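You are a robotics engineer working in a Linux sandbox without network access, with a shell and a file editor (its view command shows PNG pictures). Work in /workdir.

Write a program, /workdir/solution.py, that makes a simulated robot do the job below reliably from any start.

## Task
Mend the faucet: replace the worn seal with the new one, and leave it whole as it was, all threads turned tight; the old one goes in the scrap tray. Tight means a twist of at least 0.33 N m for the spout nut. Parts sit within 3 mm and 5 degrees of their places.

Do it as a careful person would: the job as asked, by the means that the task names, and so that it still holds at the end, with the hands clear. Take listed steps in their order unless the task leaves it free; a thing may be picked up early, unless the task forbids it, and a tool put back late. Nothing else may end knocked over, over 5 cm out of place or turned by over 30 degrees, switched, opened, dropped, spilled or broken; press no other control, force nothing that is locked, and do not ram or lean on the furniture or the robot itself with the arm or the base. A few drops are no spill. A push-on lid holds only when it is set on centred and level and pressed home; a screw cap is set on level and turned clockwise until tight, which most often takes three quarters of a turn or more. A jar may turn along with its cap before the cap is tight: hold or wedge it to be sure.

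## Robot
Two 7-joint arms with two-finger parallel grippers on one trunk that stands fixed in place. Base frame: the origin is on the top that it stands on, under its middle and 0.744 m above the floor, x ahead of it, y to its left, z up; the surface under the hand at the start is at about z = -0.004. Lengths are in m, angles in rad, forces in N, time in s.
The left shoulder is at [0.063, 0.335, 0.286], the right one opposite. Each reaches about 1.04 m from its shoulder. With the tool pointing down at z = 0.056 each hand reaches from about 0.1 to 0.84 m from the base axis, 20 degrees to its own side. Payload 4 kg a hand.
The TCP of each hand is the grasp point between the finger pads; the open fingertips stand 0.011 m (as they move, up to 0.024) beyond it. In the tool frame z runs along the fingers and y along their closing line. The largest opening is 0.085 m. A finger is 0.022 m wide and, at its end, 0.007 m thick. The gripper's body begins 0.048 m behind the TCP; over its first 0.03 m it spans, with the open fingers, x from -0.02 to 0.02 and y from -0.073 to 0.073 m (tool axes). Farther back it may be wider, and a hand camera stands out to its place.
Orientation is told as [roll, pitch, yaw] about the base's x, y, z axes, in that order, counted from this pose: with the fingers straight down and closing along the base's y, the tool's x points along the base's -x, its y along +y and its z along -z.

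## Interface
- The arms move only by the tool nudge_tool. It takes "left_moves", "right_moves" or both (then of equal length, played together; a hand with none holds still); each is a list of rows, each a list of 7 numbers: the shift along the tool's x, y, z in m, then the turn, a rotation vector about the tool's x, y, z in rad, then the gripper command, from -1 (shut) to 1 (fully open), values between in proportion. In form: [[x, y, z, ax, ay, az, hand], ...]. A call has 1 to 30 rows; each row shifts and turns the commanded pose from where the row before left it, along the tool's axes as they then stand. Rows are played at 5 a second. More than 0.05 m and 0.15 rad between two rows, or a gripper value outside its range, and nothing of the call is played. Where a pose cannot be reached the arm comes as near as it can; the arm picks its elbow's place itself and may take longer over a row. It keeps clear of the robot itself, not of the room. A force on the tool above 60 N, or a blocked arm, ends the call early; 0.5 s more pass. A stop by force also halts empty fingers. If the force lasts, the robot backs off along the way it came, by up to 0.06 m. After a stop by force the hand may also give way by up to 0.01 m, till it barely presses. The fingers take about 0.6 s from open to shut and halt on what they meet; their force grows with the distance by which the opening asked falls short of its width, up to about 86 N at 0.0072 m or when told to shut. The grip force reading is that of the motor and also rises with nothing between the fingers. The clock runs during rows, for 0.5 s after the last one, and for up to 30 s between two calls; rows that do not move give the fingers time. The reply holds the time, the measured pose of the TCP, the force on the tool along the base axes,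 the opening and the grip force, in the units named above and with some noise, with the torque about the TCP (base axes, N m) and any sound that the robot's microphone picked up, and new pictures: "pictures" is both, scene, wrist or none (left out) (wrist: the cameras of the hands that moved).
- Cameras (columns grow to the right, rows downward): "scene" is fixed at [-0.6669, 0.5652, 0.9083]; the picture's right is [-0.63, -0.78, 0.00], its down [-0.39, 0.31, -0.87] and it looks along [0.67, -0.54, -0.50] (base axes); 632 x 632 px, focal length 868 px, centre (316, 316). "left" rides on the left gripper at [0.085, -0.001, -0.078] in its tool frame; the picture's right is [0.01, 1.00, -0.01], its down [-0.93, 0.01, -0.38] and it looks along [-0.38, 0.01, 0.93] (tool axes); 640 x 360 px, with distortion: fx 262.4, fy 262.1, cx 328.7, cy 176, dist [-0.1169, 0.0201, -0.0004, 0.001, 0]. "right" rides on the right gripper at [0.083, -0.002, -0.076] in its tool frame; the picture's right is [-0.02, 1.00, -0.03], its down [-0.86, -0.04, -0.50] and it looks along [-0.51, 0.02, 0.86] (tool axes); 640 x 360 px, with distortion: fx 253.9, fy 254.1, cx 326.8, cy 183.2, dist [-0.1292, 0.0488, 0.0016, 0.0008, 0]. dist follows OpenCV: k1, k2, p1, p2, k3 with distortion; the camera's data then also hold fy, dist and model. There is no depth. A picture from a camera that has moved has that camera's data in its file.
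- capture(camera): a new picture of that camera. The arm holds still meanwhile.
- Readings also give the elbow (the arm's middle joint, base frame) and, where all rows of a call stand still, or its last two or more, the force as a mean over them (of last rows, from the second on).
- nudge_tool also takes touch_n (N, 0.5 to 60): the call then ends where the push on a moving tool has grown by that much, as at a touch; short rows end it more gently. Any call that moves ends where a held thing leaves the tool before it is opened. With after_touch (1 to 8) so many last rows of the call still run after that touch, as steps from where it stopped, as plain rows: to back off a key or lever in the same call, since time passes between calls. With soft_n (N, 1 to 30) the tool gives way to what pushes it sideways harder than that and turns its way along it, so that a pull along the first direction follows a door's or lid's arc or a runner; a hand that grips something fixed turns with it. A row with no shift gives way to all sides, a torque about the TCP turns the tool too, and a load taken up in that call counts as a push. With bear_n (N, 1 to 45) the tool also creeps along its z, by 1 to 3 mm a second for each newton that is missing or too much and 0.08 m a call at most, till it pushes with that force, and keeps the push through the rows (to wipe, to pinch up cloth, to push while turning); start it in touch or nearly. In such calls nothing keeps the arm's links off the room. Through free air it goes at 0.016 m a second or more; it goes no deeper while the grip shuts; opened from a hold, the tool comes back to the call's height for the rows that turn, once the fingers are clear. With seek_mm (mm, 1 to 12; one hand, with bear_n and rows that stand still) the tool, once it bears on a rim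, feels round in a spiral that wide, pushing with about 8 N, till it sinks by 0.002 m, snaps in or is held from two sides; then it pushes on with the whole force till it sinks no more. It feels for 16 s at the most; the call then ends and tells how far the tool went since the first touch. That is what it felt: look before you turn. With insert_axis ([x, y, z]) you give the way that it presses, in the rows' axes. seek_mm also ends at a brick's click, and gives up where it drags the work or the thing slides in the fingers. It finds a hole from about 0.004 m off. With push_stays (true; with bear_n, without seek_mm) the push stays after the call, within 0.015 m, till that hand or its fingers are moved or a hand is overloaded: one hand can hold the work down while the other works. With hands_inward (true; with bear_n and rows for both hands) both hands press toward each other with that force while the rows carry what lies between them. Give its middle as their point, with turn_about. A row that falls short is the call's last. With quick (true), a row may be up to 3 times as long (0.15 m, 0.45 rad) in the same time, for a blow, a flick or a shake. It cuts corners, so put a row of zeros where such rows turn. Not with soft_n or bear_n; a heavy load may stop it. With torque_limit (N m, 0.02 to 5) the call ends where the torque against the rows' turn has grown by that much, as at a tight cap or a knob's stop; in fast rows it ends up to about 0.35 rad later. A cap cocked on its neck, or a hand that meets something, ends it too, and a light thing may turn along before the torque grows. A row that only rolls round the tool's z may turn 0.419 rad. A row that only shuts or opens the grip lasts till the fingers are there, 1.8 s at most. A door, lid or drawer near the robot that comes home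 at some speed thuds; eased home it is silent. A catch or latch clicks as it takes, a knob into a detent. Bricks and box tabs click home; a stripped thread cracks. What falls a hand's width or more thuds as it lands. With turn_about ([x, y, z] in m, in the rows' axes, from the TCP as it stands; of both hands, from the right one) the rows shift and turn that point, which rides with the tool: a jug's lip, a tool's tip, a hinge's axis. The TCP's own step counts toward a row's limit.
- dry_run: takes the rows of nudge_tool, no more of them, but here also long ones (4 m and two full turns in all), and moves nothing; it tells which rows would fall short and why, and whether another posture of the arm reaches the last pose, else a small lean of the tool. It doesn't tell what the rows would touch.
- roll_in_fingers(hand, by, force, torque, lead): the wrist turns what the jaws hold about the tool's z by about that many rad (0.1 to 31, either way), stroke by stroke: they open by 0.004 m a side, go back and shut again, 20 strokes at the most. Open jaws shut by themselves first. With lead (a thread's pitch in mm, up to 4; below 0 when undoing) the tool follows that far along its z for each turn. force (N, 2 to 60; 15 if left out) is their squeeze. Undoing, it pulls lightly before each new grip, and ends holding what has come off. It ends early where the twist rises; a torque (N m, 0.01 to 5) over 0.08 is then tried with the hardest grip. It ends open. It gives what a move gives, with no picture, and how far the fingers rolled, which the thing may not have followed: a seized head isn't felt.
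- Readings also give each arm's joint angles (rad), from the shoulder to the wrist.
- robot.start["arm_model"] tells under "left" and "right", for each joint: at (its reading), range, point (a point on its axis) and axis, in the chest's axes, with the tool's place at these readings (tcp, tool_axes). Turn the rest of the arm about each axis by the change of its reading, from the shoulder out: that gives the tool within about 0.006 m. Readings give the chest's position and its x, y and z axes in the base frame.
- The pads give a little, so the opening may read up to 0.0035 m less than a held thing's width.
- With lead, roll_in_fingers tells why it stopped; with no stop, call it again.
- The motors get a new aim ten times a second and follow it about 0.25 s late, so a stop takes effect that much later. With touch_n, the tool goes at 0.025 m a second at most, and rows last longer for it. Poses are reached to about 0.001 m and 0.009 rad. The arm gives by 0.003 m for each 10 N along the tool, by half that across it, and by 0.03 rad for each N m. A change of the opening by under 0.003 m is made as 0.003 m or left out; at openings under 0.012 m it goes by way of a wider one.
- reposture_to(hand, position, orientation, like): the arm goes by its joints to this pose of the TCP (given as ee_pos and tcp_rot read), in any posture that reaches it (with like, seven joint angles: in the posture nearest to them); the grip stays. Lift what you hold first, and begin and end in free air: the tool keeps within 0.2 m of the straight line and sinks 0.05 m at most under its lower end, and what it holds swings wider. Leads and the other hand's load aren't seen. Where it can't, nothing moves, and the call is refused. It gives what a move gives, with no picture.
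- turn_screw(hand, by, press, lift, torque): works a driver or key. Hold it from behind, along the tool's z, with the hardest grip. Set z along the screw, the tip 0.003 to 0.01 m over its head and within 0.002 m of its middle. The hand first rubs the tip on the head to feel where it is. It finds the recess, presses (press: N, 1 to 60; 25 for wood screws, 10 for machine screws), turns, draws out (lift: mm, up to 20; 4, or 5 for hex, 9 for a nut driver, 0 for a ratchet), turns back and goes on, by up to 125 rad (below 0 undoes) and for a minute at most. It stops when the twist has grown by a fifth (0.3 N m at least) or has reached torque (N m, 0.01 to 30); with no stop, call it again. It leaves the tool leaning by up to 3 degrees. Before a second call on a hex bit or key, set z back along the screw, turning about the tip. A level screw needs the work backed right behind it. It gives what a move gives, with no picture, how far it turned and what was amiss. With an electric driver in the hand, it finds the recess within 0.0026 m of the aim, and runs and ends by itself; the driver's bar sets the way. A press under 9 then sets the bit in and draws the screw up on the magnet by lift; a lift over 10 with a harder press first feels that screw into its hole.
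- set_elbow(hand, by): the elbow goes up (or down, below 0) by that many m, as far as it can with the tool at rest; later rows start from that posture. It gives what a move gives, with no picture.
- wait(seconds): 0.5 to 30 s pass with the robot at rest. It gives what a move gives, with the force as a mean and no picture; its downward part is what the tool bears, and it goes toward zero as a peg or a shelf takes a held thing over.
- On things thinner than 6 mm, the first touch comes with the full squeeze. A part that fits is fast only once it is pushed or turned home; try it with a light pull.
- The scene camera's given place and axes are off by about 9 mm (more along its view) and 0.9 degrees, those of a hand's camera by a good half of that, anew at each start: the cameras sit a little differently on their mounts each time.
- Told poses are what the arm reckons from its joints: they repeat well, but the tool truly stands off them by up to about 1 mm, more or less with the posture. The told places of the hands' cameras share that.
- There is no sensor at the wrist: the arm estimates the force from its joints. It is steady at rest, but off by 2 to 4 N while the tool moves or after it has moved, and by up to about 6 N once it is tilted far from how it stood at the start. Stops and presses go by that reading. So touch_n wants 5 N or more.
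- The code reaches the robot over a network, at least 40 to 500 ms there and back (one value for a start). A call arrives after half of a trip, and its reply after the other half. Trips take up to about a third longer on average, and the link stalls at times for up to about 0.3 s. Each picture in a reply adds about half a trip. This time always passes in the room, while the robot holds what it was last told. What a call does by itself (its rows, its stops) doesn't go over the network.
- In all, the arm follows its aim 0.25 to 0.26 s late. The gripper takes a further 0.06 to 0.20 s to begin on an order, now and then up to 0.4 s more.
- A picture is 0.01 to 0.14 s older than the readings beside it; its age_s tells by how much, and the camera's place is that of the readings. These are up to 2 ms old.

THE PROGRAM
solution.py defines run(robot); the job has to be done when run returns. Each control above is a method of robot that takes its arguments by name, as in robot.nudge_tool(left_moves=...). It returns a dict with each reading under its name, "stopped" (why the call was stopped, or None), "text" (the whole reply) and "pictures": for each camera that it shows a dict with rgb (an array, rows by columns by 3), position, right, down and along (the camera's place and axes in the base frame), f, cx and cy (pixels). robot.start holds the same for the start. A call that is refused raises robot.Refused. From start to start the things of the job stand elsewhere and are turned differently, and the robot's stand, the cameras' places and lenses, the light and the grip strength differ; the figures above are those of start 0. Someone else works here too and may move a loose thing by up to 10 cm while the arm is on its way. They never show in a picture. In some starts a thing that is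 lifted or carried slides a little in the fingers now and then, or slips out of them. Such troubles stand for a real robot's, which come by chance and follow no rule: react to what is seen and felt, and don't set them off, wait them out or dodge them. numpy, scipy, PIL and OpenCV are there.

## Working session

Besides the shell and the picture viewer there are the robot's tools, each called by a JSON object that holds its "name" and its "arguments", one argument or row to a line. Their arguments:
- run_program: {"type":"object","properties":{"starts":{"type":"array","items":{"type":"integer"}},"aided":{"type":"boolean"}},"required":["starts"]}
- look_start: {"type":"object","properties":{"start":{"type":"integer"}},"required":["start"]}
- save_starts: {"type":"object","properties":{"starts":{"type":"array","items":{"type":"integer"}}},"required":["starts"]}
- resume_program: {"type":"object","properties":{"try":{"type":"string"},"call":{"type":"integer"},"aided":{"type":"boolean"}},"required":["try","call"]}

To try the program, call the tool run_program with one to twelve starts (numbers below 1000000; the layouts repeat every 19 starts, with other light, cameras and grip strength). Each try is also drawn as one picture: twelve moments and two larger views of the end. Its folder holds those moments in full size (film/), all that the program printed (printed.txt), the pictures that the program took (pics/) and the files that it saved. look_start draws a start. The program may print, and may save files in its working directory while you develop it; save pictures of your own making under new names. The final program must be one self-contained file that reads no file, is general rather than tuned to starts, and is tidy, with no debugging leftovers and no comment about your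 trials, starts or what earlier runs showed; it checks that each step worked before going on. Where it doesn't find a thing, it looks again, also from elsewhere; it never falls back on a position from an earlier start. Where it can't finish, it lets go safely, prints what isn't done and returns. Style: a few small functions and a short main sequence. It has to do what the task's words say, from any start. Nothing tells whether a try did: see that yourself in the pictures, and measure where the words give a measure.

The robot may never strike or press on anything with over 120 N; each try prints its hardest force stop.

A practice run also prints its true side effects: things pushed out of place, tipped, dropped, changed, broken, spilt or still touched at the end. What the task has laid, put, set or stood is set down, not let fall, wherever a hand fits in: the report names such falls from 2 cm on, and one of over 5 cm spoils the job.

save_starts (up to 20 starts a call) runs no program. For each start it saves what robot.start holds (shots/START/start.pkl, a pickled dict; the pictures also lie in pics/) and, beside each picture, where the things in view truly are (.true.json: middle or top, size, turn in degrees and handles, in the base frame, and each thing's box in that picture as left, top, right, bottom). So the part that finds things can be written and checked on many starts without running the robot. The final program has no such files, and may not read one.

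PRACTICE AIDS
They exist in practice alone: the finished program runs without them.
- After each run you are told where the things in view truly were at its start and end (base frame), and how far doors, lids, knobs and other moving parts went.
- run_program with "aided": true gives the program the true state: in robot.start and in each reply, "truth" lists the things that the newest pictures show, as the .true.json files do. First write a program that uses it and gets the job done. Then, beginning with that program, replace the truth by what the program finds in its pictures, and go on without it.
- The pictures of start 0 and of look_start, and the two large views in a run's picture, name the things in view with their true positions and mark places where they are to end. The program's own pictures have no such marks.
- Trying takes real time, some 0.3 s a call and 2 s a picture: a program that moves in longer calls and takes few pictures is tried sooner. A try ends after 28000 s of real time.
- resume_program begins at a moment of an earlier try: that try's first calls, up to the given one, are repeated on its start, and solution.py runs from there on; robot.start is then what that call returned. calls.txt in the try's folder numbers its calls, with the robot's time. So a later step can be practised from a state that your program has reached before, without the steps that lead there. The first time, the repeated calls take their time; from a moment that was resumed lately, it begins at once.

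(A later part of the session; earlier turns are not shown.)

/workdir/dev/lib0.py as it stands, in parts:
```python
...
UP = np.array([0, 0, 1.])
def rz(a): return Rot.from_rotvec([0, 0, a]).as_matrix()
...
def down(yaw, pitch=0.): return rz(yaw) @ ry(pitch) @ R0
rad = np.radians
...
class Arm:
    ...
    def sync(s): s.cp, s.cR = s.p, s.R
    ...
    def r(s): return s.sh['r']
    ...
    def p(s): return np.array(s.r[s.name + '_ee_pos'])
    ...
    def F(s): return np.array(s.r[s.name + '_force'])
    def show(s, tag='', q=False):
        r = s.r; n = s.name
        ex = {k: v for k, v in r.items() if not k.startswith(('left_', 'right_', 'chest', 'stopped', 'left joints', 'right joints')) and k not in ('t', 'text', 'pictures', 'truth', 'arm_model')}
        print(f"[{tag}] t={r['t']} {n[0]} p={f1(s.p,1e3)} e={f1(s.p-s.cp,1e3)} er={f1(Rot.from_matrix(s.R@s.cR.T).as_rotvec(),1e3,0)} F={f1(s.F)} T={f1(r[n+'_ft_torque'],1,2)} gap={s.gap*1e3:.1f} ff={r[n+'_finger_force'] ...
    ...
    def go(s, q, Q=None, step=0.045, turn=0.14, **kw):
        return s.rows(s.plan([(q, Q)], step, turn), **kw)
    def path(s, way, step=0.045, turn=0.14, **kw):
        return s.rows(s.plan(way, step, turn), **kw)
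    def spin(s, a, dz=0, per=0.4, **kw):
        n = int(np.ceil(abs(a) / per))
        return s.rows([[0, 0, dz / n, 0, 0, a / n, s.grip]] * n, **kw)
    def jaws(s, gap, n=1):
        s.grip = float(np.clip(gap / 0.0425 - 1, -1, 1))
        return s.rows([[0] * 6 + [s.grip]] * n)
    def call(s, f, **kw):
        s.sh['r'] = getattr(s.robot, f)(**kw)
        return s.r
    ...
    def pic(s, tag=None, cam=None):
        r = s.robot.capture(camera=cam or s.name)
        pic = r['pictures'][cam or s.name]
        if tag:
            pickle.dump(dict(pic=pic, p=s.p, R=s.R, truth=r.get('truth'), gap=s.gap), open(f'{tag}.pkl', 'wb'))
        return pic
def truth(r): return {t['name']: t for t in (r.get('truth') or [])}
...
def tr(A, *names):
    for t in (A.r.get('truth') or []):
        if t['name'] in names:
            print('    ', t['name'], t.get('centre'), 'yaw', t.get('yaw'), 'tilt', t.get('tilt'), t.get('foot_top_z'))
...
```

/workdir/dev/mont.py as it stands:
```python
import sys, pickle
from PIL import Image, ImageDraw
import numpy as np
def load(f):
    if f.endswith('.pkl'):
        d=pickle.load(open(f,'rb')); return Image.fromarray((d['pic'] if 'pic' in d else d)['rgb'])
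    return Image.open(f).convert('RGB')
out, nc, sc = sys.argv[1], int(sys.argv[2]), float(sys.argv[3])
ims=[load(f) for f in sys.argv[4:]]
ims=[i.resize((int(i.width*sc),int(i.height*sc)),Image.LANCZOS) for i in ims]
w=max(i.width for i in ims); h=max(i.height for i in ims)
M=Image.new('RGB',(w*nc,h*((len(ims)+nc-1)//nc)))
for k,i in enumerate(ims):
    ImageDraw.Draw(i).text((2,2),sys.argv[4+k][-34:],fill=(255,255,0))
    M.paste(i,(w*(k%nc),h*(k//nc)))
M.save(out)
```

```bash
cd /workdir; head -26 runs/009_start0/printed.txt | cut -c1-700; tail -3 runs/009_start0/calls.txt | tr '\n' ';'; python3 dev/mont.py v/a.png 3 0.8 runs/009_start0/e[0-46].pkl
```

```text
     spout [0.347, 0.283, 0.264] yaw 86.0 tilt 1 [0.223, 0.305]
190 {'stopped': None, 'text': 'every row is in reach', 'every row is in reach': '', 'pictures': {}} 0.08442020416259766
100 {'stopped': None, 'text': 'right hand would fall short: row 1, 2 (row 1: joint 4 at its end (1 is at the shoulder); short by 0.109 m and 0.14 rad; no clear posture reaches the last pose from here; it does with the tool turned by [-0.07, 0.401, 0.314] rad about the base axes)', 'right hand would fall short': 'row 1, 2 (row 1: joint 4 at its end (1 is at the shoulder); short by 0.109 m and 0.14 rad; no clear posture reaches the last pose from here; it does with the tool turned by [-0.07, 0.401, 0.314] rad about the base axes)', 'pictures': {}} 0.15476083755493164
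300 {'stopped': None, 'text': 'right hand would fall short: row 1, 2 (row 1: joint 4 at its end (1 is at the shoulder); short by 0.178 m and 2.164 rad; another posture of the arm reaches the last pose)', 'right hand would fall short': 'row 1, 2 (row 1: joint 4 at its end (1 is at the shoulder); short by 0.178 m and 2.164 rad; another posture of the arm reaches the last pose)', 'pictures': {}} 0.14990830421447754
[over] t=464.6 r p=[117.8 -189.3 59.8] e=[-0.1 -0.3 0.2] er=[-4 1 0] F=[0.9 1.2 -2.0] T=[-0.25 0.15 0.21] gap=70.0 ff=0 [0.31 0.72 -0.41 2.33 -0.08 0.72 -0.46]  
[touch] t=467.6 r p=[117.6 -189.4 15.2] e=[-0.3 -0.4 0.6] er=[-3 -1 1] F=[1.2 -1.3 -1.0] T=[0.07 0.31 0.09] gap=70.0 ff=0 [0.35 0.87 -0.36 2.33 -0.05 0.58 -0.45]  
[ 0.1179 -0.189   0.0196]
[at] t=468.3 r p=[117.5 -189.4 19.4] e=[-0.4 -0.4 -0.2] er=[-4 -1 -1] F=[-0.8 0.2 -1.8] T=[0.00 0.07 0.39] gap=70.0 ff=0   
[grip] t=469.3 r p=[117.6 -189.2 19.3] e=[-0.3 -0.2 -0.3] er=[-4 -1 -1] F=[-0.8 0.3 -2.1] T=[-0.01 0.12 0.39] gap=51.9 ff=1   
     new seal [0.112, -0.19, 0.001] yaw 77.0 tilt 0 [-0.004, 0.006]
     new seal [0.112, -0.19, 0.251] yaw 77.0 tilt 0 [0.246, 0.256]
[above] t=474.2 r p=[371.8 4.1 218.5] e=[0.5 0.0 0.1] er=[1 3 -1] F=[0.4 0.2 0.5] T=[0.11 -0.05 0.11] gap=51.9 ff=0 [0.18 0.35 -0.29 2.02 -0.84 0.72 -1.30]  
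     new seal [0.371, 0.01, 0.199] yaw -18.0 tilt 0 [0.194, 0.204]
[down] t=476.5 r p=[370.5 4.1 183.4] e=[-0.8 0.0 -0.0] er=[-1 1 1] F=[0.3 0.4 -1.2] T=[0.09 -0.22 0.21] gap=51.9 ff=0   
     new seal [0.37, 0.01, 0.164] yaw -18.0 tilt 0 [0.159, 0.169]
[down] t=477.8 r p=[370.2 3.3 163.0] e=[-1.1 -0.8 -0.4] er=[-1 2 2] F=[0.2 0.5 -0.4] T=[0.02 -0.24 0.09] gap=51.9 ff=1   
     new seal [0.37, 0.009, 0.144] yaw -18.0 tilt 0 [0.139, 0.149]
[down] t=479.1 r p=[371.0 3.4 144.0] e=[-0.3 -0.7 0.6] er=[-1 -0 -0] F=[2.8 1.7 0.3] T=[0.05 0.14 0.43] gap=51.9 ff=1   
     new seal [0.37, 0.009, 0.125] yaw -19.0 tilt 1 [0.12, 0.13]
[down] t=480.9 r p=[371.0 3.3 113.7] e=[-0.3 -0.8 0.3] er=[-1 1 1] F=[-0.2 1.1 0.5] T=[-0.04 -0.25 0.09] gap=51.9 ff=1   
     new seal [0.37, 0.009, 0.095] yaw -19.0 tilt 0 [0.09, 0.1]
[down] t=482.6 r p=[370.9 2.9 86.6] e=[-0.4 -1.2 0.2] er=[-1 1 1] F=[1.1 1.1 -1.0] T=[0.20 -0.06 0.28] gap=51.9 ff=1   
     new seal [0.37, 0.009, 0.068] yaw -20.0 tilt 0 [0.063, 0.073]
[press] t=483.4 r p=[371.1 2.9 84.7] e=[-0.2 -1.2 0.3] er=[-1 1 1] F=[0.7 0.8 -0.7] T=[0.01 -0.11 0.29] gap=51.9 ff=1   
     new seal [0.37, 0.009, 0.066] yaw -20.0 tilt 0 [0.061, 0.071]
[press] t=484.1 r p=[371.2 2.9 82.9] e=[-0.1 -1.2 0.5] er=[-1 1 3] F=[1.4 0.9 0.7] T=[0.10 -0.04 0.30] gap=51.9 ff=1   
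235 504.6 s nudge_tool;236 505.3 s nudge_tool;237 505.3 s capture;
```

View /workdir/v/a.png

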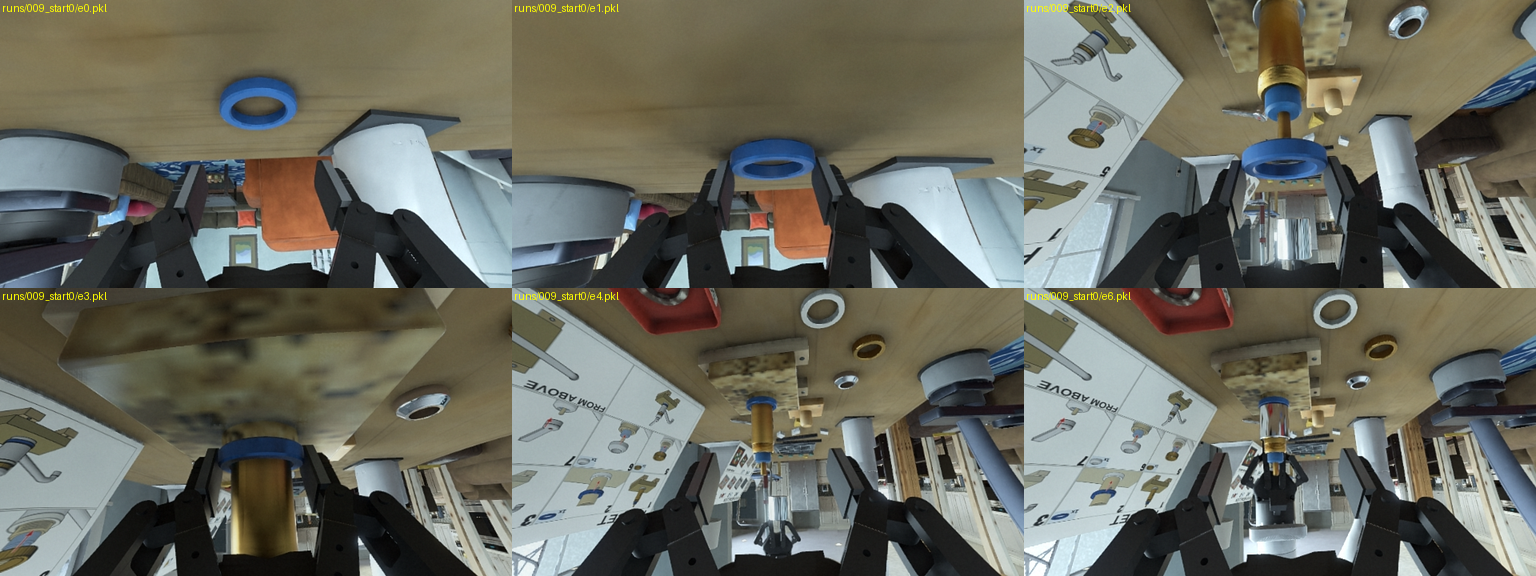

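```bash
cd /workdir
cat > dev/e9.py <<'EOF'
def run(robot):
    sh = {}
    L, Rr = Arm(robot, 'left', sh), Arm(robot, 'right', sh)
    c = np.array([0.3706, 0.010, 0]); z0 = -0.0043
    L.jaws(0.04); tr(L, 'spout')
    L.go(L.cp + UP * 0.14)
    # touch height of the tilted hand
    R = down(rad(170), rad(-38))
    Rr.jaws(0.056)
    Rr.path([([0.2, -0.25, 0.2], R), ([0.2, -0.25, 0.025], R)]); Rr.go([0.2, -0.25, 0.0], step=0.002, touch_n=6); Rr.show('tilt touch')
    Rr.go([0.25, -0.45, 0.3])
    Q = down(rad(10))
    def pick(xy, h, w, sq, Q=Q):
        L.jaws(w + 0.015)
        L.path([([*xy, 0.26], Q), ([*xy, h + 0.01], Q)]); L.go([*xy, h], step=0.005)
        L.jaws(w - sq); L.show('picked')
    pick([0.29, -0.13], z0 + 0.0215, 0.053, 0.003)
    L.path([([*L.cp[:2], 0.24], None), (c + UP * 0.24, Q), (c + UP * 0.18, Q)])
    L.go(c + UP * 0.142, step=0.004, touch_n=7); L.show('ring on'); tr(L, 'slip ring', 'spout')
    L.jaws(0.065); L.go(c + UP * 0.26)
    pick([0.2, -0.061], z0 + 0.023, 0.049, 0.005)
    L.path([([*L.cp[:2], 0.24], None), (c + UP * 0.24, down(rad(120))), (c + UP * 0.18, down(rad(240)))])
    L.go(c + UP * 0.16, step=0.003, touch_n=7); L.show('nut on', 1); tr(L, 'spout nut')
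    L.cp[:2] = c[:2]; L.cp[:2] = L.p[:2]
    L.go(L.cp - UP * 0.002)
    for k in range(12):
        L.spin(rad(240), 0.001, torque_limit=0.3); L.show('turned'); tr(L, 'spout nut')
        if L.r['stopped']: break
        L.jaws(0.058); L.spin(-rad(240)); L.show('back'); L.jaws(0.044)
    tr(L, 'spout', 'slip ring', 'new seal'); print(L.r['stopped'])
    for k in range(8):
        L.spin(0.03); L.show('tight'); tr(L, 'spout nut')
    tr(L, 'spout', 'slip ring', 'new seal')
EOF
cat dev/lib0.py dev/e9.py > solution.py
```

```text
(no output)
```

{"name": "resume_program", "arguments": {
  "try": "009_start0",
  "call": 232,
  "aided": true
}}

```text
start 0: the program ran to its end; ended at 646 s after 67 calls; force stops 0; side effects: faucet ring is still touched; faucet nut is still touched; picture: runs/010_start0/film.png
truly, at the start (base frame, m): new seal middle [0.112, -0.19, 0.001], turned 76.0 degrees; spout middle [0.378, 0.083, 0.109], turned 85.0 degrees; slip ring middle [0.371, 0.01, 0.13], turned -80.0 degrees; spout nut middle [0.371, 0.01, 0.142], turned -80.0 degrees; trim dome middle [0.371, 0.01, 0.159], turned -80.0 degrees; faucet lever middle [0.404, 0.016, 0.191], turned -80.0 degrees; worn seal middle [0.371, 0.01, 0.065], turned -80.0 degrees; scrap tray top [0.465, -0.177, -0.001], turned -86.0 degrees; leaflet middle [0.67, -0.024, 0.135], turned -77.0 degrees
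truly, at the end (base frame, m): new seal middle [0.37, 0.009, 0.065], turned -20.0 degrees; spout middle [0.391, 0.081, 0.109], turned 73.0 degrees; slip ring middle [0.37, 0.011, 0.13], turned 6.0 degrees; spout nut middle [0.371, 0.01, 0.142], turned -34.0 degrees; trim dome middle [0.2, 0.04, 0.004], turned -86.0 degrees; faucet lever middle [0.423, 0.265, 0.006], turned -82.0 degrees; worn seal middle [0.464, -0.177, 0.004], turned -90.0 degrees; scrap tray top [0.462, -0.177, -0.001], turned -86.0 degrees; scrap tray middle [0.462, -0.177, 0.008], turned -86.0 degrees; leaflet middle [0.67, -0.024, 0.135], turned -77.0 degrees; yellow triangle tile middle [0.256, 0.309, 0.002], turned 90.0 degrees; book winter cooking middle [0.632, -0.457, 0.096], turned -100.0 degrees
1] gap=47.3 ff=25   
     spout nut [0.371, 0.01, 0.142] yaw 165.0 tilt 0 [0.135, 0.149]
[back] t=635.4 l p=[369.9 9.2 156.0] e=[-1.0 -1.6 -0.2] er=[-3 -4 3] F=[-0.4 -0.3 -0.2] T=[-0.01 -0.16 -0.04] gap=58.7 ff=0   
[turned] t=639.6 l p=[368.1 8.1 156.6] e=[0.0 0.0 0.0] er=[0 0 0] F=[0.2 -0.8 -0.5] T=[0.09 0.17 -0.84] gap=47.5 ff=37  stopped in row 10 (left hand): the torque grew by the amount asked; th 
     spout nut [0.371, 0.01, 0.142] yaw -32.0 tilt 0 [0.135, 0.149]
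     new seal [0.37, 0.009, 0.065] yaw -20.0 tilt 0 [0.06, 0.07]
     spout [0.391, 0.081, 0.109] yaw 73.0 tilt 0 [0.07, 0.148]
     slip ring [0.37, 0.011, 0.13] yaw 7.0 tilt 0 [0.126, 0.135]
stopped in row 10 (left hand): the torque grew by the amount asked; the commanded pose is now the measured one
[tight] t=640.4 l p=[368.2 8.2 156.6] e=[0.1 0.1 0.0] er=[-5 3 30] F=[-2.9 -1.0 1.9] T=[-0.22 -0.27 -0.22] gap=47.5 ff=36   
     spout nut [0.371, 0.01, 0.142] yaw -32.0 tilt 0 [0.135, 0.149]
[tight] t=641.2 l p=[368.4 8.6 156.7] e=[0.3 0.5 0.1] er=[-1 2 37] F=[-1.9 -1.4 2.0] T=[-0.07 0.03 0.01] gap=47.5 ff=34   
     spout nut [0.371, 0.01, 0.142] yaw -32.0 tilt 0 [0.135, 0.149]
[tight] t=642.0 l p=[368.7 8.9 156.8] e=[0.6 0.8 0.2] er=[-2 4 44] F=[-3.8 -1.7 1.8] T=[-0.14 -0.60 0.05] gap=47.3 ff=32   
     spout nut [0.371, 0.01, 0.142] yaw -32.0 tilt 0 [0.135, 0.149]
[tight] t=642.7 l p=[369.0 9.2 156.8] e=[0.9 1.1 0.2] er=[-0 3 50] F=[-2.2 -1.8 1.6] T=[0.07 -0.14 0.54] gap=46.9 ff=32   
     spout nut [0.371, 0.01, 0.142] yaw -32.0 tilt 0 [0.135, 0.149]
[tight] t=643.5 l p=[369.5 9.5 156.8] e=[1.4 1.4 0.2] er=[-0 3 62] F=[-2.8 0.3 1.5] T=[-0.52 -0.50 0.77] gap=47.3 ff=32   
     spout nut [0.371, 0.01, 0.142] yaw -32.0 tilt 0 [0.135, 0.149]
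[tight] t=644.2 l p=[369.6 9.6 156.8] e=[1.5 1.5 0.2] er=[-3 3 68] F=[-0.7 -0.5 0.1] T=[-0.02 0.06 1.03] gap=47.3 ff=32   
     spout nut [0.371, 0.01, 0.142] yaw -33.0 tilt 0 [0.135, 0.149]
[tight] t=645.1 l p=[369.5 9.6 156.7] e=[1.4 1.5 0.1] er=[3 -1 62] F=[2.1 2.8 1.9] T=[-0.17 0.09 0.81] gap=47.5 ff=36   
     spout nut [0.371, 0.01, 0.142] yaw -33.0 tilt 0 [0.135, 0.149]
[tight] t=646.0 l p=[369.2 9.4 156.7] e=[1.1 1.3 0.1] er=[2 -1 58] F=[0.8 -0.6 1.5] T=[0.11 0.21 0.73] gap=48.0 ff=36   
     spout nut [0.371, 0.01, 0.142] yaw -34.0 tilt 0 [0.135, 0.149]
     new seal [0.37, 0.009, 0.065] yaw -20.0 tilt 0 [0.06, 0.07]
     spout [0.391, 0.081, 0.109] yaw 73.0 tilt 0 [0.07, 0.148]
     slip ring [0.37, 0.011, 0.13] yaw 6.0 tilt 0 [0.126, 0.135]
```

```bash
cd /workdir; head -43 runs/010_start0/printed.txt | grep -v '^\[back' | cut -c1-200; tail -68 runs/010_start0/calls.txt | awk '{printf "%s:%s ",$1,$2}'
```

```text
     spout [0.376, 0.084, 0.108] yaw 86.0 tilt 2 [0.065, 0.15]
[tilt touch] t=511.2 r p=[199.5 -249.4 17.7] e=[0.0 0.0 0.0] er=[0 0 0] F=[1.2 3.4 -1.8] T=[-0.33 0.14 0.64] gap=56.1 ff=0  stopped in row 6 (right hand): the force on the tool changed by as muc 
[picked] t=520.1 l p=[290.9 -130.8 17.5] e=[0.9 -0.8 0.3] er=[2 2 8] F=[-0.9 -0.1 2.1] T=[-0.22 -0.25 -0.02] gap=52.4 ff=13   
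[ring on] t=525.8 l p=[370.8 9.5 148.0] e=[0.0 0.0 0.0] er=[0 0 0] F=[0.8 0.3 3.9] T=[-0.17 0.11 0.10] gap=52.4 ff=14  stopped in row 10 (left hand): the force on the tool changed by as muc 
     spout [0.376, 0.083, 0.108] yaw 86.0 tilt 1 [0.068, 0.149]
     slip ring [0.371, 0.009, 0.131] yaw -77.0 tilt 0 [0.126, 0.136]
[picked] t=533.8 l p=[199.2 -60.3 18.3] e=[-0.8 0.7 -0.4] er=[0 -2 1] F=[-2.0 -0.4 1.5] T=[-0.02 -0.32 -0.10] gap=48.4 ff=41   
[nut on] t=543.6 l p=[370.9 10.8 167.2] e=[0.0 0.0 0.0] er=[0 0 0] F=[0.7 -0.1 4.4] T=[-0.16 -0.01 0.01] gap=47.5 ff=36 [0.74 0.47 -0.08 1.72 0.04 0.94 -1.88] stopped in row 7 (left hand): the force o
     spout nut [0.371, 0.01, 0.151] yaw 162.0 tilt 0 [0.144, 0.158]
[turned] t=548.3 l p=[369.3 10.7 166.1] e=[-1.6 -0.1 1.9] er=[-0 -6 4] F=[-1.5 0.4 5.4] T=[-0.33 0.02 -0.20] gap=47.3 ff=33   
     spout nut [0.371, 0.01, 0.15] yaw -76.0 tilt 0 [0.143, 0.157]
[turned] t=558.3 l p=[368.3 10.5 164.2] e=[-2.6 -0.3 1.0] er=[-2 0 -3] F=[-3.6 -0.3 2.8] T=[-0.47 -0.18 -0.26] gap=47.3 ff=24   
     spout nut [0.371, 0.01, 0.149] yaw 44.0 tilt 0 [0.142, 0.156]
[turned] t=570.2 l p=[368.9 10.5 162.3] e=[-2.0 -0.3 0.1] er=[-2 -3 2] F=[-1.4 -1.1 4.6] T=[-0.29 -0.14 -0.18] gap=47.3 ff=26   
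     spout nut [0.371, 0.01, 0.148] yaw 165.0 tilt 0 [0.141, 0.155]
[turned] t=580.2 l p=[368.8 10.6 161.2] e=[-2.1 -0.2 -0.0] er=[-0 -5 -1] F=[-3.9 0.8 2.3] T=[0.12 -0.15 -0.13] gap=47.3 ff=26   
     spout nut [0.371, 0.01, 0.147] yaw -75.0 tilt 0 [0.14, 0.154]
[turned] t=589.9 l p=[368.4 10.5 160.2] e=[-2.5 -0.3 -0.0] er=[-2 -4 2] F=[-4.2 0.0 4.4] T=[0.01 -0.22 -0.07] gap=47.3 ff=26   
     spout nut [0.371, 0.01, 0.146] yaw 45.0 tilt 0 [0.139, 0.153]
[turned] t=601.3 l p=[368.6 10.5 159.1] e=[-2.3 -0.3 -0.1] er=[2 1 -2] F=[-2.4 -0.5 4.1] T=[-0.03 0.09 -0.01] gap=47.3 ff=27   
     spout nut [0.371, 0.01, 0.145] yaw 165.0 tilt 0 [0.138, 0.152]
[turned] t=610.7 l p=[368.0 10.5 157.4] e=[-2.9 -0.3 -0.8] er=[-0 1 -0] F=[-4.4 0.3 2.2] T=[-0.24 -0.44 -0.08] gap=47.3 ff=26   
     spout nut [0.371, 0.01, 0.144] yaw -75.0 tilt 0 [0.137, 0.151]
[turned] t=619.9 l p=[368.2 10.3 157.1] e=[-2.7 -0.5 -0.1] er=[-2 -3 -2] F=[-1.5 -1.2 6.1] T=[0.10 0.32 0.05] gap=47.3 ff=26   
     spout nut [0.371, 0.01, 0.143] yaw 44.0 tilt 0 [0.136, 0.15]
[turned] t=630.6 l p=[368.8 10.7 156.9] e=[-2.1 -0.1 0.7] er=[-0 -4 -0] F=[-1.3 0.7 4.1] T=[0.23 0.12 -0.21] gap=47.3 ff=25   
     spout nut [0.371, 0.01, 0.142] yaw 165.0 tilt 0 [0.135, 0.149]
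[turned] t=639.6 l p=[368.1 8.1 156.6] e=[0.0 0.0 0.0] er=[0 0 0] F=[0.2 -0.8 -0.5] T=[0.09 0.17 -0.84] gap=47.5 ff=37  stopped in row 10 (left hand): the torque grew by the amount asked; th 
     spout nut [0.371, 0.01, 0.142] yaw -32.0 tilt 0 [0.135, 0.149]
     new seal [0.37, 0.009, 0.065] yaw -20.0 tilt 0 [0.06, 0.07]
     spout [0.391, 0.081, 0.109] yaw 73.0 tilt 0 [0.07, 0.148]
     slip ring [0.37, 0.011, 0.13] yaw 7.0 tilt 0 [0.126, 0.135]
stopped in row 10 (left hand): the torque grew by the amount asked; the commanded pose is now the measured one
[tight] t=640.4 l p=[368.2 8.2 156.6] e=[0.1 0.1 0.0] er=[-5 3 30] F=[-2.9 -1.0 1.9] T=[-0.22 -0.27 -0.22] gap=47.5 ff=36   
232:502.3 233:503.5 234:504.9 235:505.9 236:509.4 237:511.2 238:513.4 239:514.3 240:518.0 241:519.0 242:520.1 243:523.1 244:525.8 245:526.8 246:528.0 247:528.8 248:531.5 249:532.7 250:533.8 251:540.4 252:541.7 253:543.6 254:544.3 255:548.3 256:549.7 257:553.9 258:554.8 259:558.3 260:559.6 261:563.1 262:564.0 263:570.2 264:572.1 265:575.7 266:576.6 267:580.2 268:581.3 269:585.5 270:586.5 271:589.9 272:592.0 273:596.2 274:597.3 275:601.3 276:602.9 277:606.3 278:607.2 279:610.7 280:611.8 281:615.4 282:616.3 283:619.9 284:622.6 285:626.2 286:627.1 287:630.6 288:631.9 289:635.4 290:636.5 291:639.6 292:640.4 293:641.2 294:642.0 295:642.7 296:643.5 297:644.2 298:645.1 299:646.0 
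```

```bash
cd /workdir
cat > dev/e10.py <<'EOF'
def run(robot):
    sh = {}
    L, Rr = Arm(robot, 'left', sh), Arm(robot, 'right', sh)
    c = np.array([0.3706, 0.010, 0]); z0 = -0.0043
    def st(tag):
        T = truth(L.r)
        print(tag, 'hand %.1f' % np.degrees(L.r['left_tcp_rot'][2]), 'er %.0f' % (Rot.from_matrix(L.R@L.cR.T).as_rotvec()[2]*1e3), 'Tz', L.r['left_ft_torque'][2], 'F', L.F, 'gap', L.gap, [T[n]['yaw'] for n in ('spout nut', 'slip ring', 'spout', 'new seal')], T['spout']['foot_top_z'], L.r.get('heard', ''))
    st('s')
    L.jaws(0.058); L.go(c + UP * 0.159); L.jaws(0.043); st('g')
    for k in range(40):
        L.spin(0.25 if k < 11 else 0.08, 0.00002); st('t')
        if Rot.from_matrix(L.R@L.cR.T).as_rotvec()[2] > 0.045: break
    L.call('wait', seconds=1); print([x for x in L.r['text'].split('\n') if 'left' in x and ('mean' in x or 'torque' in x)])
    L.jaws(0.06); st('open')
    L.go(c + UP * 0.25)
    y = truth(L.r)['spout']['yaw']
    g = c + rz(rad(y)) @ [0.125, 0, 0]
    L.jaws(0.04)
    L.path([(g + UP * 0.25, down(rad(y))), (g + UP * 0.145, None)]); st('at')
    L.jaws(0.02); st('closed')
    for k in range(8):
        y += 1.5
        L.go(c + rz(rad(y)) @ [0.125, 0, 0.145], down(rad(y))); st('swivel')
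    L.jaws(0.04); st('open'); L.go(L.cp + UP * 0.1)
EOF
cat dev/lib0.py dev/e10.py > solution.py
```

```text
(no output)
```

{"name": "resume_program", "arguments": {
  "try": "010_start0",
  "call": 290,
  "aided": true
}}

```text
start 0: the program ran to its end; ended at 689 s after 59 calls; force stops 0; side effects: none; picture: runs/011_start0/film.png
truly, at the start (base frame, m): new seal middle [0.112, -0.19, 0.001], turned 76.0 degrees; spout middle [0.378, 0.083, 0.109], turned 85.0 degrees; slip ring middle [0.371, 0.01, 0.13], turned -80.0 degrees; spout nut middle [0.371, 0.01, 0.142], turned -80.0 degrees; trim dome middle [0.371, 0.01, 0.159], turned -80.0 degrees; faucet lever middle [0.404, 0.016, 0.191], turned -80.0 degrees; worn seal middle [0.371, 0.01, 0.065], turned -80.0 degrees; scrap tray top [0.465, -0.177, -0.001], turned -86.0 degrees; leaflet middle [0.67, -0.024, 0.135], turned -77.0 degrees
truly, at the end (base frame, m): new seal middle [0.37, 0.01, 0.065], turned -20.0 degrees; spout middle [0.393, 0.081, 0.109], turned 72.0 degrees; slip ring middle [0.371, 0.01, 0.13], turned 78.0 degrees; spout nut middle [0.371, 0.01, 0.142], turned -51.0 degrees; trim dome middle [0.2, 0.04, 0.004], turned -86.0 degrees; faucet lever middle [0.423, 0.265, 0.006], turned -82.0 degrees; worn seal middle [0.464, -0.177, 0.004], turned -90.0 degrees; scrap tray top [0.462, -0.177, -0.001], turned -86.0 degrees; yellow triangle tile middle [0.256, 0.309, 0.002], turned 90.0 degrees; leaflet middle [0.67, -0.024, 0.135], turned -77.0 degrees; scrap tray middle [0.462, -0.177, 0.008], turned -86.0 degrees; book winter cooking middle [0.632, -0.457, 0.096], turned -100.0 degrees
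48] 
t hand 1.2 er 20 Tz 0.68 F [-1.3 -0.4  1.5] gap 0.0488 [-57.0, 71.0, 65.0, -20.0] [0.07, 0.148] 
t hand -3.7 er 15 Tz 0.42 F [-0.1 -1.8  1.4] gap 0.0484 [-57.0, 70.0, 65.0, -20.0] [0.07, 0.148] 
t hand -8.9 er 4 Tz 0.3 F [-2.2  0.1  1.6] gap 0.0475 [-57.0, 70.0, 65.0, -20.0] [0.07, 0.148] 
t hand -12.1 er 28 Tz 0.86 F [-4.  -0.7  0.9] gap 0.0469 [-57.0, 70.0, 65.0, -20.0] [0.07, 0.148] 
t hand -16.3 er 34 Tz 1.06 F [-4.1 -1.8  0.3] gap 0.0475 [-57.0, 70.0, 65.0, -20.0] [0.07, 0.148] 
t hand -20.8 er 36 Tz 1.04 F [-0.7 -1.1  0.8] gap 0.0484 [-58.0, 70.0, 65.0, -20.0] [0.07, 0.148] 
t hand -25.6 er 32 Tz 0.79 F [-0.1  1.1  1. ] gap 0.0488 [-58.0, 70.0, 65.0, -20.0] [0.07, 0.148] 
t hand -30.8 er 21 Tz 0.53 F [-0.8 -1.   1.5] gap 0.0484 [-58.0, 70.0, 65.0, -20.0] [0.07, 0.148] 
t hand -35.8 er 14 Tz 0.2 F [-1.6  1.6  1.2] gap 0.048 [-58.0, 70.0, 65.0, -20.0] [0.07, 0.148] 
t hand -41.1 er 2 Tz -0.02 F [ 1.7 -0.4  1.4] gap 0.0473 [-58.0, 70.0, 65.0, -20.0] [0.07, 0.148] 
t hand -43.6 er 38 Tz 1.01 F [ 1.6 -2.2  2.9] gap 0.0473 [-58.0, 70.0, 65.0, -20.0] [0.07, 0.148] 
t hand -48.1 er 40 Tz 1.0 F [-0.3  1.2  3.6] gap 0.048 [-58.0, 70.0, 65.0, -20.0] [0.07, 0.148] 
['left_mean force: [-0.28, 1.79, 3.32]', 'left_ft_torque: [-0.38, -0.01, 0.65]']
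open hand -50.3 er 1 Tz -0.1 F [0.4 1.6 2.5] gap 0.0601 [-58.0, 70.0, 65.0, -20.0] [0.07, 0.148] 
at hand 64.9 er -1 Tz -0.12 F [ 0.5  1.6 -0.1] gap 0.04 [-58.0, 70.0, 65.0, -20.0] [0.07, 0.148] 
closed hand 64.9 er -1 Tz -0.02 F [ 0.8  1.2 -1. ] gap 0.02 [-58.0, 70.0, 65.0, -20.0] [0.07, 0.148] 
swivel hand 66.3 er -4 Tz -0.2 F [ 6.1 -1.5 -1.3] gap 0.0205 [-58.0, 70.0, 65.0, -20.0] [0.07, 0.148] 
swivel hand 67.7 er -5 Tz -0.32 F [11.2 -5.  -2.6] gap 0.0209 [-58.0, 70.0, 65.0, -20.0] [0.07, 0.148] 
swivel hand 69.4 er -2 Tz -0.39 F [15.9 -6.7 -5.3] gap 0.0211 [-58.0, 70.0, 65.0, -20.0] [0.07, 0.148] 
swivel hand 70.5 er -9 Tz -0.48 F [19.4 -9.7 -7.7] gap 0.0211 [-58.0, 71.0, 65.0, -20.0] [0.07, 0.148] 
swivel hand 71.9 er -10 Tz -0.36 F [ 19.   -8.4 -10.2] gap 0.0211 [-56.0, 72.0, 67.0, -20.0] [0.07, 0.148] 
swivel hand 73.5 er -8 Tz -0.34 F [19.1 -7.  -8.9] gap 0.0211 [-54.0, 74.0, 69.0, -20.0] [0.07, 0.148] 
swivel hand 75.2 er -6 Tz -0.36 F [19.3 -7.4 -6.4] gap 0.0211 [-52.0, 76.0, 70.0, -20.0] [0.07, 0.148] 
swivel hand 76.4 er -11 Tz -0.3 F [18.1 -6.9 -6.4] gap 0.0211 [-51.0, 77.0, 72.0, -20.0] [0.07, 0.148] 
open hand 76.4 er -11 Tz -0.02 F [-1.   0.5  0.1] gap 0.0405 [-51.0, 78.0, 72.0, -20.0] [0.07, 0.148]
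```

```bash
cd /workdir; head -31 runs/011_start0/printed.txt | cut -c1-120
```

```text
s hand -119.9 er 0 Tz -0.03 F [ 0.7 -1.4  7.3] gap 0.0473 [165.0, -136.0, 76.0, -20.0] [0.068, 0.149] 
g hand -119.9 er -1 Tz -0.02 F [ 1.7 -2.2  4.5] gap 0.0469 [165.0, -135.0, 76.0, -20.0] [0.069, 0.148] 
t hand -134.3 er -2 Tz -0.16 F [4.6 0.7 1.8] gap 0.0469 [151.0, -147.0, 76.0, -20.0] [0.07, 0.148] 
t hand -148.7 er -3 Tz -0.22 F [ 3.1 -0.2  3.2] gap 0.0469 [136.0, -159.0, 75.0, -20.0] [0.07, 0.148] 
t hand -162.8 er -0 Tz -0.09 F [ 3.8 -2.7  2. ] gap 0.0469 [122.0, -171.0, 75.0, -20.0] [0.07, 0.148] 
t hand -177.5 er -6 Tz -0.09 F [ 1.9 -3.1  3.1] gap 0.0469 [107.0, 175.0, 75.0, -20.0] [0.07, 0.148] 
t hand 168.5 er -0 Tz -0.06 F [ 4.6 -3.2  1. ] gap 0.0469 [93.0, 164.0, 74.0, -20.0] [0.07, 0.148] 
t hand 154.1 er -1 Tz -0.15 F [ 2.5 -1.4  3.1] gap 0.0469 [79.0, 152.0, 74.0, -20.0] [0.07, 0.148] 
t hand 139.6 er -5 Tz -0.08 F [ 4.7 -2.9  2. ] gap 0.0469 [65.0, 140.0, 74.0, -20.0] [0.07, 0.148] 
t hand 125.1 er -8 Tz -0.14 F [ 2.2 -3.1  4.6] gap 0.0469 [50.0, 126.0, 74.0, -20.0] [0.07, 0.148] 
t hand 111.0 er -4 Tz -0.08 F [ 3.1 -1.7  3.5] gap 0.0469 [36.0, 113.0, 74.0, -20.0] [0.07, 0.148] 
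t hand 96.6 er -5 Tz -0.07 F [ 5.2 -3.2  1.5] gap 0.0469 [22.0, 100.0, 73.0, -20.0] [0.07, 0.148] 
t hand 82.2 er -6 Tz -0.16 F [2.6 0.3 7. ] gap 0.0469 [7.0, 87.0, 73.0, -20.0] [0.07, 0.148] 
t hand 77.6 er -7 Tz -0.15 F [ 5.7 -3.6  2.3] gap 0.0469 [3.0, 83.0, 73.0, -20.0] [0.07, 0.148] 
t hand 73.4 er -0 Tz -0.09 F [ 4.  -2.9  2.2] gap 0.0469 [-2.0, 79.0, 71.0, -20.0] [0.07, 0.148] 
t hand 68.6 er -4 Tz -0.09 F [ 3.3 -2.   5.5] gap 0.0469 [-6.0, 76.0, 69.0, -20.0] [0.07, 0.148] 
t hand 64.1 er -3 Tz -0.03 F [ 5.  -5.8  0.4] gap 0.0469 [-11.0, 72.0, 66.0, -21.0] [0.07, 0.148] 
t hand 59.9 er 4 Tz 0.15 F [ 5.4 -6.1  3.2] gap 0.0473 [-15.0, 71.0, 66.0, -21.0] [0.07, 0.148] 
t hand 55.8 er 13 Tz 0.23 F [ 4.7 -4.4  3.3] gap 0.0473 [-19.0, 71.0, 66.0, -21.0] [0.07, 0.148] 
t hand 50.9 er 7 Tz 0.32 F [ 2.7 -5.6 -0.3] gap 0.0473 [-24.0, 71.0, 65.0, -21.0] [0.07, 0.148] 
t hand 46.9 er 17 Tz 0.26 F [ 2.7 -4.3  2.8] gap 0.0473 [-28.0, 71.0, 65.0, -21.0] [0.07, 0.148] 
t hand 42.4 er 19 Tz 0.43 F [0.2 1.5 4.6] gap 0.0473 [-32.0, 71.0, 65.0, -21.0] [0.07, 0.148] 
t hand 38.1 er 24 Tz 0.49 F [-0.2 -2.1  0.2] gap 0.0473 [-36.0, 71.0, 65.0, -21.0] [0.07, 0.148] 
t hand 33.6 er 25 Tz 0.67 F [-1.2 -2.3  6.6] gap 0.0473 [-41.0, 71.0, 65.0, -21.0] [0.07, 0.148] 
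t hand 29.3 er 30 Tz 0.87 F [-2.2  1.3  4.1] gap 0.0473 [-45.0, 71.0, 65.0, -21.0] [0.07, 0.148] 
t hand 24.9 er 33 Tz 1.1 F [-2.4 -0.3  6.1] gap 0.0473 [-49.0, 71.0, 65.0, -21.0] [0.07, 0.148] 
t hand 20.6 er 39 Tz 1.03 F [-1.1  0.7  2.8] gap 0.0473 [-53.0, 71.0, 65.0, -21.0] [0.07, 0.148] 
t hand 16.3 er 43 Tz 1.06 F [-2.4 -1.9  1. ] gap 0.0473 [-57.0, 71.0, 65.0, -21.0] [0.07, 0.148] 
t hand 11.3 er 36 Tz 0.87 F [-1.5 -3.5  2.1] gap 0.048 [-57.0, 71.0, 65.0, -21.0] [0.07, 0.148] 
t hand 6.3 er 29 Tz 1.04 F [ 0.9 -1.4  2.7] gap 0.0484 [-57.0, 71.0, 65.0, -21.0] [0.07, 0.148] 
t hand 1.2 er 20 Tz 0.68 F [-1.3 -0.4  1.5] gap 0.0488 [-57.0, 71.0, 65.0, -20.0] [0.07, 0.148] 
```

```bash
cd /workdir; tail -1 runs/011_start0/calls.txt
cat > dev/e11.py <<'EOF'
def run(robot):
    sh = {}
    L, Rr = Arm(robot, 'left', sh), Arm(robot, 'right', sh)
    c = np.array([0.3706, 0.010, 0]); z0 = -0.0043
    Q = down(rad(10))
    def pick(xy, h, w, sq, Q=Q):
        L.jaws(w + 0.015)
        L.path([([*xy, 0.26], Q), ([*xy, h + 0.01], Q)]); L.go([*xy, h], step=0.005)
        L.jaws(w - sq); L.show('picked')
    pick([0.2, 0.04], z0 + 0.0225, 0.05, 0.006)
    o = np.array([0.002, 0, 0])
    L.path([([*L.cp[:2], 0.24], None), (c + o + UP * 0.24, Q), (c + o + UP * 0.197, Q)])
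    L.go(c + o + UP * 0.168, step=0.003, touch_n=7); L.show('dome on'); tr(L, 'trim dome')
    L.go([*c[:2], L.cp[2]]); L.show('centred')
    for i in range(10):
        L.go(L.cp - UP * 0.003); L.show('press')
        if L.F[2] > 40: break
    tr(L, 'trim dome')
    L.sync(); L.jaws(0.065); tr(L, 'trim dome'); L.sync(); L.go(c + UP * 0.26); L.sync()
    Qt = down(rad(8), rad(27))
    p = np.array([0.3842, 0.2595, 0.003]) - Qt[:, 2] * 0.0265
    pick(p[:2], p[2], 0.032, 0.03, Qt); tr(L, 'faucet lever')
    Q = down(rad(17))
    L.path([([*L.cp[:2], 0.26], None), (c + UP * 0.26, Q), (c + UP * 0.222, Q)]); tr(L, 'faucet lever'); L.pic('g0')
    for o in (0.003, 0.002, 0.001, 0):
        L.go(c + [0, o, 0.222])
        L.go(c + [0, o, 0.195], step=0.002, touch_n=7); L.show('lever on %s' % o); tr(L, 'faucet lever')
    for i in range(10):
        L.go(L.cp - UP * 0.003); L.show('press')
        if L.F[2] > 44: break
    tr(L, 'faucet lever')
    L.go(L.p); L.jaws(0.05); tr(L, 'faucet lever')
    L.go(c + UP * 0.26); tr(L, 'faucet lever')
EOF
cat dev/lib0.py dev/e11.py > solution.py
```

```text
349 688.8 s nudge_tool
```

{"name": "resume_program", "arguments": {
  "try": "011_start0",
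  "call": 349,
  "aided": true
}}

```text
start 0: the program ran to its end; ended at 746 s after 44 calls; force stops 0; side effects: none; picture: runs/012_start0/film.png
truly, at the start (base frame, m): new seal middle [0.112, -0.19, 0.001], turned 76.0 degrees; spout middle [0.378, 0.083, 0.109], turned 85.0 degrees; slip ring middle [0.371, 0.01, 0.13], turned -80.0 degrees; spout nut middle [0.371, 0.01, 0.142], turned -80.0 degrees; trim dome middle [0.371, 0.01, 0.159], turned -80.0 degrees; faucet lever middle [0.404, 0.016, 0.191], turned -80.0 degrees; worn seal middle [0.371, 0.01, 0.065], turned -80.0 degrees; scrap tray top [0.465, -0.177, -0.001], turned -86.0 degrees; leaflet middle [0.67, -0.024, 0.135], turned -77.0 degrees
truly, at the end (base frame, m): new seal middle [0.37, 0.01, 0.065], turned -20.0 degrees; spout middle [0.393, 0.081, 0.109], turned 72.0 degrees; slip ring middle [0.371, 0.01, 0.13], turned 78.0 degrees; spout nut middle [0.371, 0.01, 0.142], turned -51.0 degrees; trim dome middle [0.371, 0.01, 0.161], turned -88.0 degrees; faucet lever middle [0.403, 0.019, 0.191], turned -74.0 degrees; worn seal middle [0.464, -0.177, 0.004], turned -90.0 degrees; scrap tray top [0.462, -0.177, -0.001], turned -86.0 degrees; scrap tray middle [0.462, -0.177, 0.008], turned -86.0 degrees; leaflet middle [0.67, -0.024, 0.135], turned -77.0 degrees; yellow triangle tile middle [0.256, 0.309, 0.002], turned 90.0 degrees; book winter cooking middle [0.632, -0.457, 0.096], turned -100.0 degrees
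 [0.371, 0.01, 0.161] yaw -88.0 tilt 0 [0.152, 0.17]
[picked] t=718.5 l p=[396.4 261.8 27.4] e=[0.3 0.6 0.8] er=[4 0 -0] F=[-0.5 -1.0 1.4] T=[0.13 -0.25 -0.13] gap=31.7 ff=86   
[lever on 0.003] t=724.5 l p=[370.6 12.4 213.3] e=[0.0 0.0 0.0] er=[0 0 0] F=[-0.3 0.2 -0.3] T=[-0.19 -0.08 -0.18] gap=31.7 ff=85  stopped in row 7 (left hand): the force on the tool changed by as much 
     faucet lever [0.403, 0.021, 0.207] yaw -74.0 tilt 1 [0.185, 0.228]
[lever on 0.002] t=728.9 l p=[370.8 10.8 199.3] e=[0.0 0.0 0.0] er=[0 0 0] F=[0.6 -2.8 1.9] T=[-0.30 -0.06 -0.13] gap=31.7 ff=86  stopped in row 14 (left hand): the force on the tool changed by as muc 
     faucet lever [0.403, 0.02, 0.193] yaw -74.0 tilt 1 [0.172, 0.214]
[lever on 0.001] t=733.1 l p=[370.6 10.8 199.5] e=[0.0 0.0 0.0] er=[0 0 0] F=[2.7 -3.5 0.9] T=[-0.19 0.11 -0.24] gap=31.7 ff=86  stopped in row 14 (left hand): the force on the tool changed by as muc 
     faucet lever [0.403, 0.019, 0.193] yaw -74.0 tilt 1 [0.172, 0.214]
[lever on 0] t=737.4 l p=[370.6 10.8 199.4] e=[0.0 0.0 0.0] er=[0 0 0] F=[1.0 -1.5 2.4] T=[-0.15 0.06 -0.03] gap=31.7 ff=85  stopped in row 14 (left hand): the force on the tool changed by as muc 
     faucet lever [0.403, 0.019, 0.193] yaw -74.0 tilt 1 [0.172, 0.214]
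[press] t=738.1 l p=[370.7 10.6 199.2] e=[0.1 -0.2 2.8] er=[7 2 -2] F=[1.3 -2.5 7.1] T=[-0.15 0.12 -0.04] gap=31.7 ff=86   
[press] t=738.9 l p=[370.8 10.5 199.1] e=[0.2 -0.3 5.7] er=[7 1 0] F=[0.4 -0.9 13.6] T=[-0.11 0.15 -0.04] gap=31.7 ff=86   
[press] t=739.6 l p=[371.0 10.4 199.0] e=[0.4 -0.4 8.6] er=[8 -1 0] F=[-0.2 -0.5 17.4] T=[-0.03 0.12 -0.06] gap=31.7 ff=86   
[press] t=740.4 l p=[370.7 10.0 198.3] e=[0.1 -0.8 10.9] er=[4 0 0] F=[-1.8 2.1 22.9] T=[-0.35 0.21 0.04] gap=31.7 ff=86   {'heard': 'snap'}
[press] t=741.1 l p=[370.7 10.0 198.3] e=[0.1 -0.8 13.9] er=[4 0 0] F=[-2.1 3.3 28.6] T=[-0.23 0.27 -0.01] gap=31.7 ff=86   
[press] t=741.8 l p=[370.6 10.0 198.3] e=[0.0 -0.8 16.9] er=[4 0 0] F=[-3.0 4.8 34.8] T=[-0.17 0.28 -0.02] gap=31.7 ff=85   
[press] t=742.6 l p=[370.6 10.0 198.2] e=[0.0 -0.8 19.8] er=[4 -2 0] F=[-3.9 6.1 40.7] T=[-0.12 0.28 -0.01] gap=31.7 ff=85   
[press] t=743.3 l p=[370.6 10.0 198.2] e=[0.0 -0.8 22.8] er=[5 -5 0] F=[-5.0 7.4 46.9] T=[-0.04 0.29 0.02] gap=31.7 ff=86   
     faucet lever [0.403, 0.019, 0.191] yaw -74.0 tilt 0 [0.171, 0.212]
     faucet lever [0.403, 0.019, 0.191] yaw -74.0 tilt 0 [0.171, 0.212]
     faucet lever [0.403, 0.019, 0.191] yaw -74.0 tilt 0 [0.171, 0.212]
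```

```bash
cd /workdir; head -17 runs/012_start0/printed.txt | cut -c1-170;  tail -45 runs/012_start0/calls.txt | awk '{printf "%s:%s ",$1,$2}'
```

```text
[picked] t=696.2 l p=[200.1 39.8 19.1] e=[0.1 -0.2 0.9] er=[2 0 3] F=[1.3 1.5 2.1] T=[-0.30 0.07 -0.02] gap=49.3 ff=42   
[dome on] t=700.6 l p=[372.8 9.9 187.9] e=[0.0 0.0 0.0] er=[0 0 0] F=[-0.4 1.0 1.5] T=[-0.30 -0.12 -0.10] gap=49.3 ff=42  stopped in row 6 (left hand): the force on the t
     trim dome [0.374, 0.01, 0.173] yaw -87.0 tilt 1 [0.164, 0.183]
[centred] t=701.4 l p=[370.8 9.8 187.9] e=[0.2 -0.2 0.0] er=[0 -2 0] F=[-0.2 0.9 1.6] T=[-0.23 -0.06 -0.11] gap=49.3 ff=42   
[press] t=702.1 l p=[370.8 9.5 186.4] e=[0.2 -0.5 1.5] er=[0 0 0] F=[-0.2 1.5 4.1] T=[-0.21 0.04 -0.07] gap=49.3 ff=42   
[press] t=702.8 l p=[370.5 9.4 186.1] e=[-0.1 -0.6 4.2] er=[1 2 -2] F=[-1.3 2.8 10.0] T=[-0.14 0.12 -0.06] gap=49.3 ff=42   
[press] t=703.6 l p=[370.1 9.7 179.0] e=[-0.5 -0.3 0.1] er=[1 0 -0] F=[-1.0 -0.9 0.0] T=[0.03 -0.06 -0.05] gap=49.3 ff=42   
[press] t=704.3 l p=[369.7 9.6 176.4] e=[-0.9 -0.4 0.5] er=[1 0 -2] F=[-2.8 0.1 2.7] T=[-0.06 -0.05 0.00] gap=49.3 ff=42   
[press] t=705.1 l p=[369.8 9.6 176.0] e=[-0.8 -0.4 3.1] er=[1 -4 -2] F=[-4.1 0.7 6.5] T=[0.01 -0.08 -0.01] gap=49.3 ff=42   
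[press] t=705.8 l p=[370.1 9.9 175.1] e=[-0.5 -0.1 5.2] er=[1 -4 -2] F=[-5.3 1.9 10.9] T=[0.06 -0.06 -0.05] gap=49.3 ff=42   
[press] t=706.6 l p=[370.1 9.9 175.0] e=[-0.5 -0.1 8.1] er=[-1 -6 -2] F=[-5.0 2.2 16.6] T=[0.08 -0.04 -0.08] gap=49.3 ff=42   
[press] t=707.3 l p=[370.1 9.8 175.0] e=[-0.5 -0.2 11.1] er=[-1 -7 -2] F=[-6.0 3.7 22.7] T=[0.10 0.02 -0.05] gap=49.3 ff=42   
[press] t=708.0 l p=[370.1 9.7 174.9] e=[-0.5 -0.3 14.0] er=[1 -7 -0] F=[-6.8 5.0 28.7] T=[0.14 0.06 -0.03] gap=49.3 ff=42   
[press] t=708.8 l p=[370.2 9.4 173.5] e=[-0.4 -0.6 15.6] er=[2 -9 2] F=[-7.1 5.7 31.3] T=[0.15 0.07 0.03] gap=49.3 ff=42   
     trim dome [0.371, 0.009, 0.16] yaw -88.0 tilt 0 [0.151, 0.169]
     trim dome [0.371, 0.01, 0.161] yaw -88.0 tilt 0 [0.152, 0.17]
[picked] t=718.5 l p=[396.4 261.8 27.4] e=[0.3 0.6 0.8] er=[4 0 -0] F=[-0.5 -1.0 1.4] T=[0.13 -0.25 -0.13] gap=31.7 ff=86   
349:688.8 350:689.9 351:693.6 352:694.6 353:696.2 354:698.9 355:700.6 356:701.4 357:702.1 358:702.8 359:703.6 360:704.3 361:705.1 362:705.8 363:706.6 364:707.3 365:708.0 366:708.8 367:710.9 368:711.8 369:712.8 370:715.7 371:716.8 372:718.5 373:721.8 374:721.8 375:722.6 376:724.5 377:725.3 378:728.9 379:729.6 380:733.1 381:733.9 382:737.4 383:738.1 384:738.9 385:739.6 386:740.4 387:741.1 388:741.8 389:742.6 390:743.3 391:744.1 392:745.2 393:746.2 
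```

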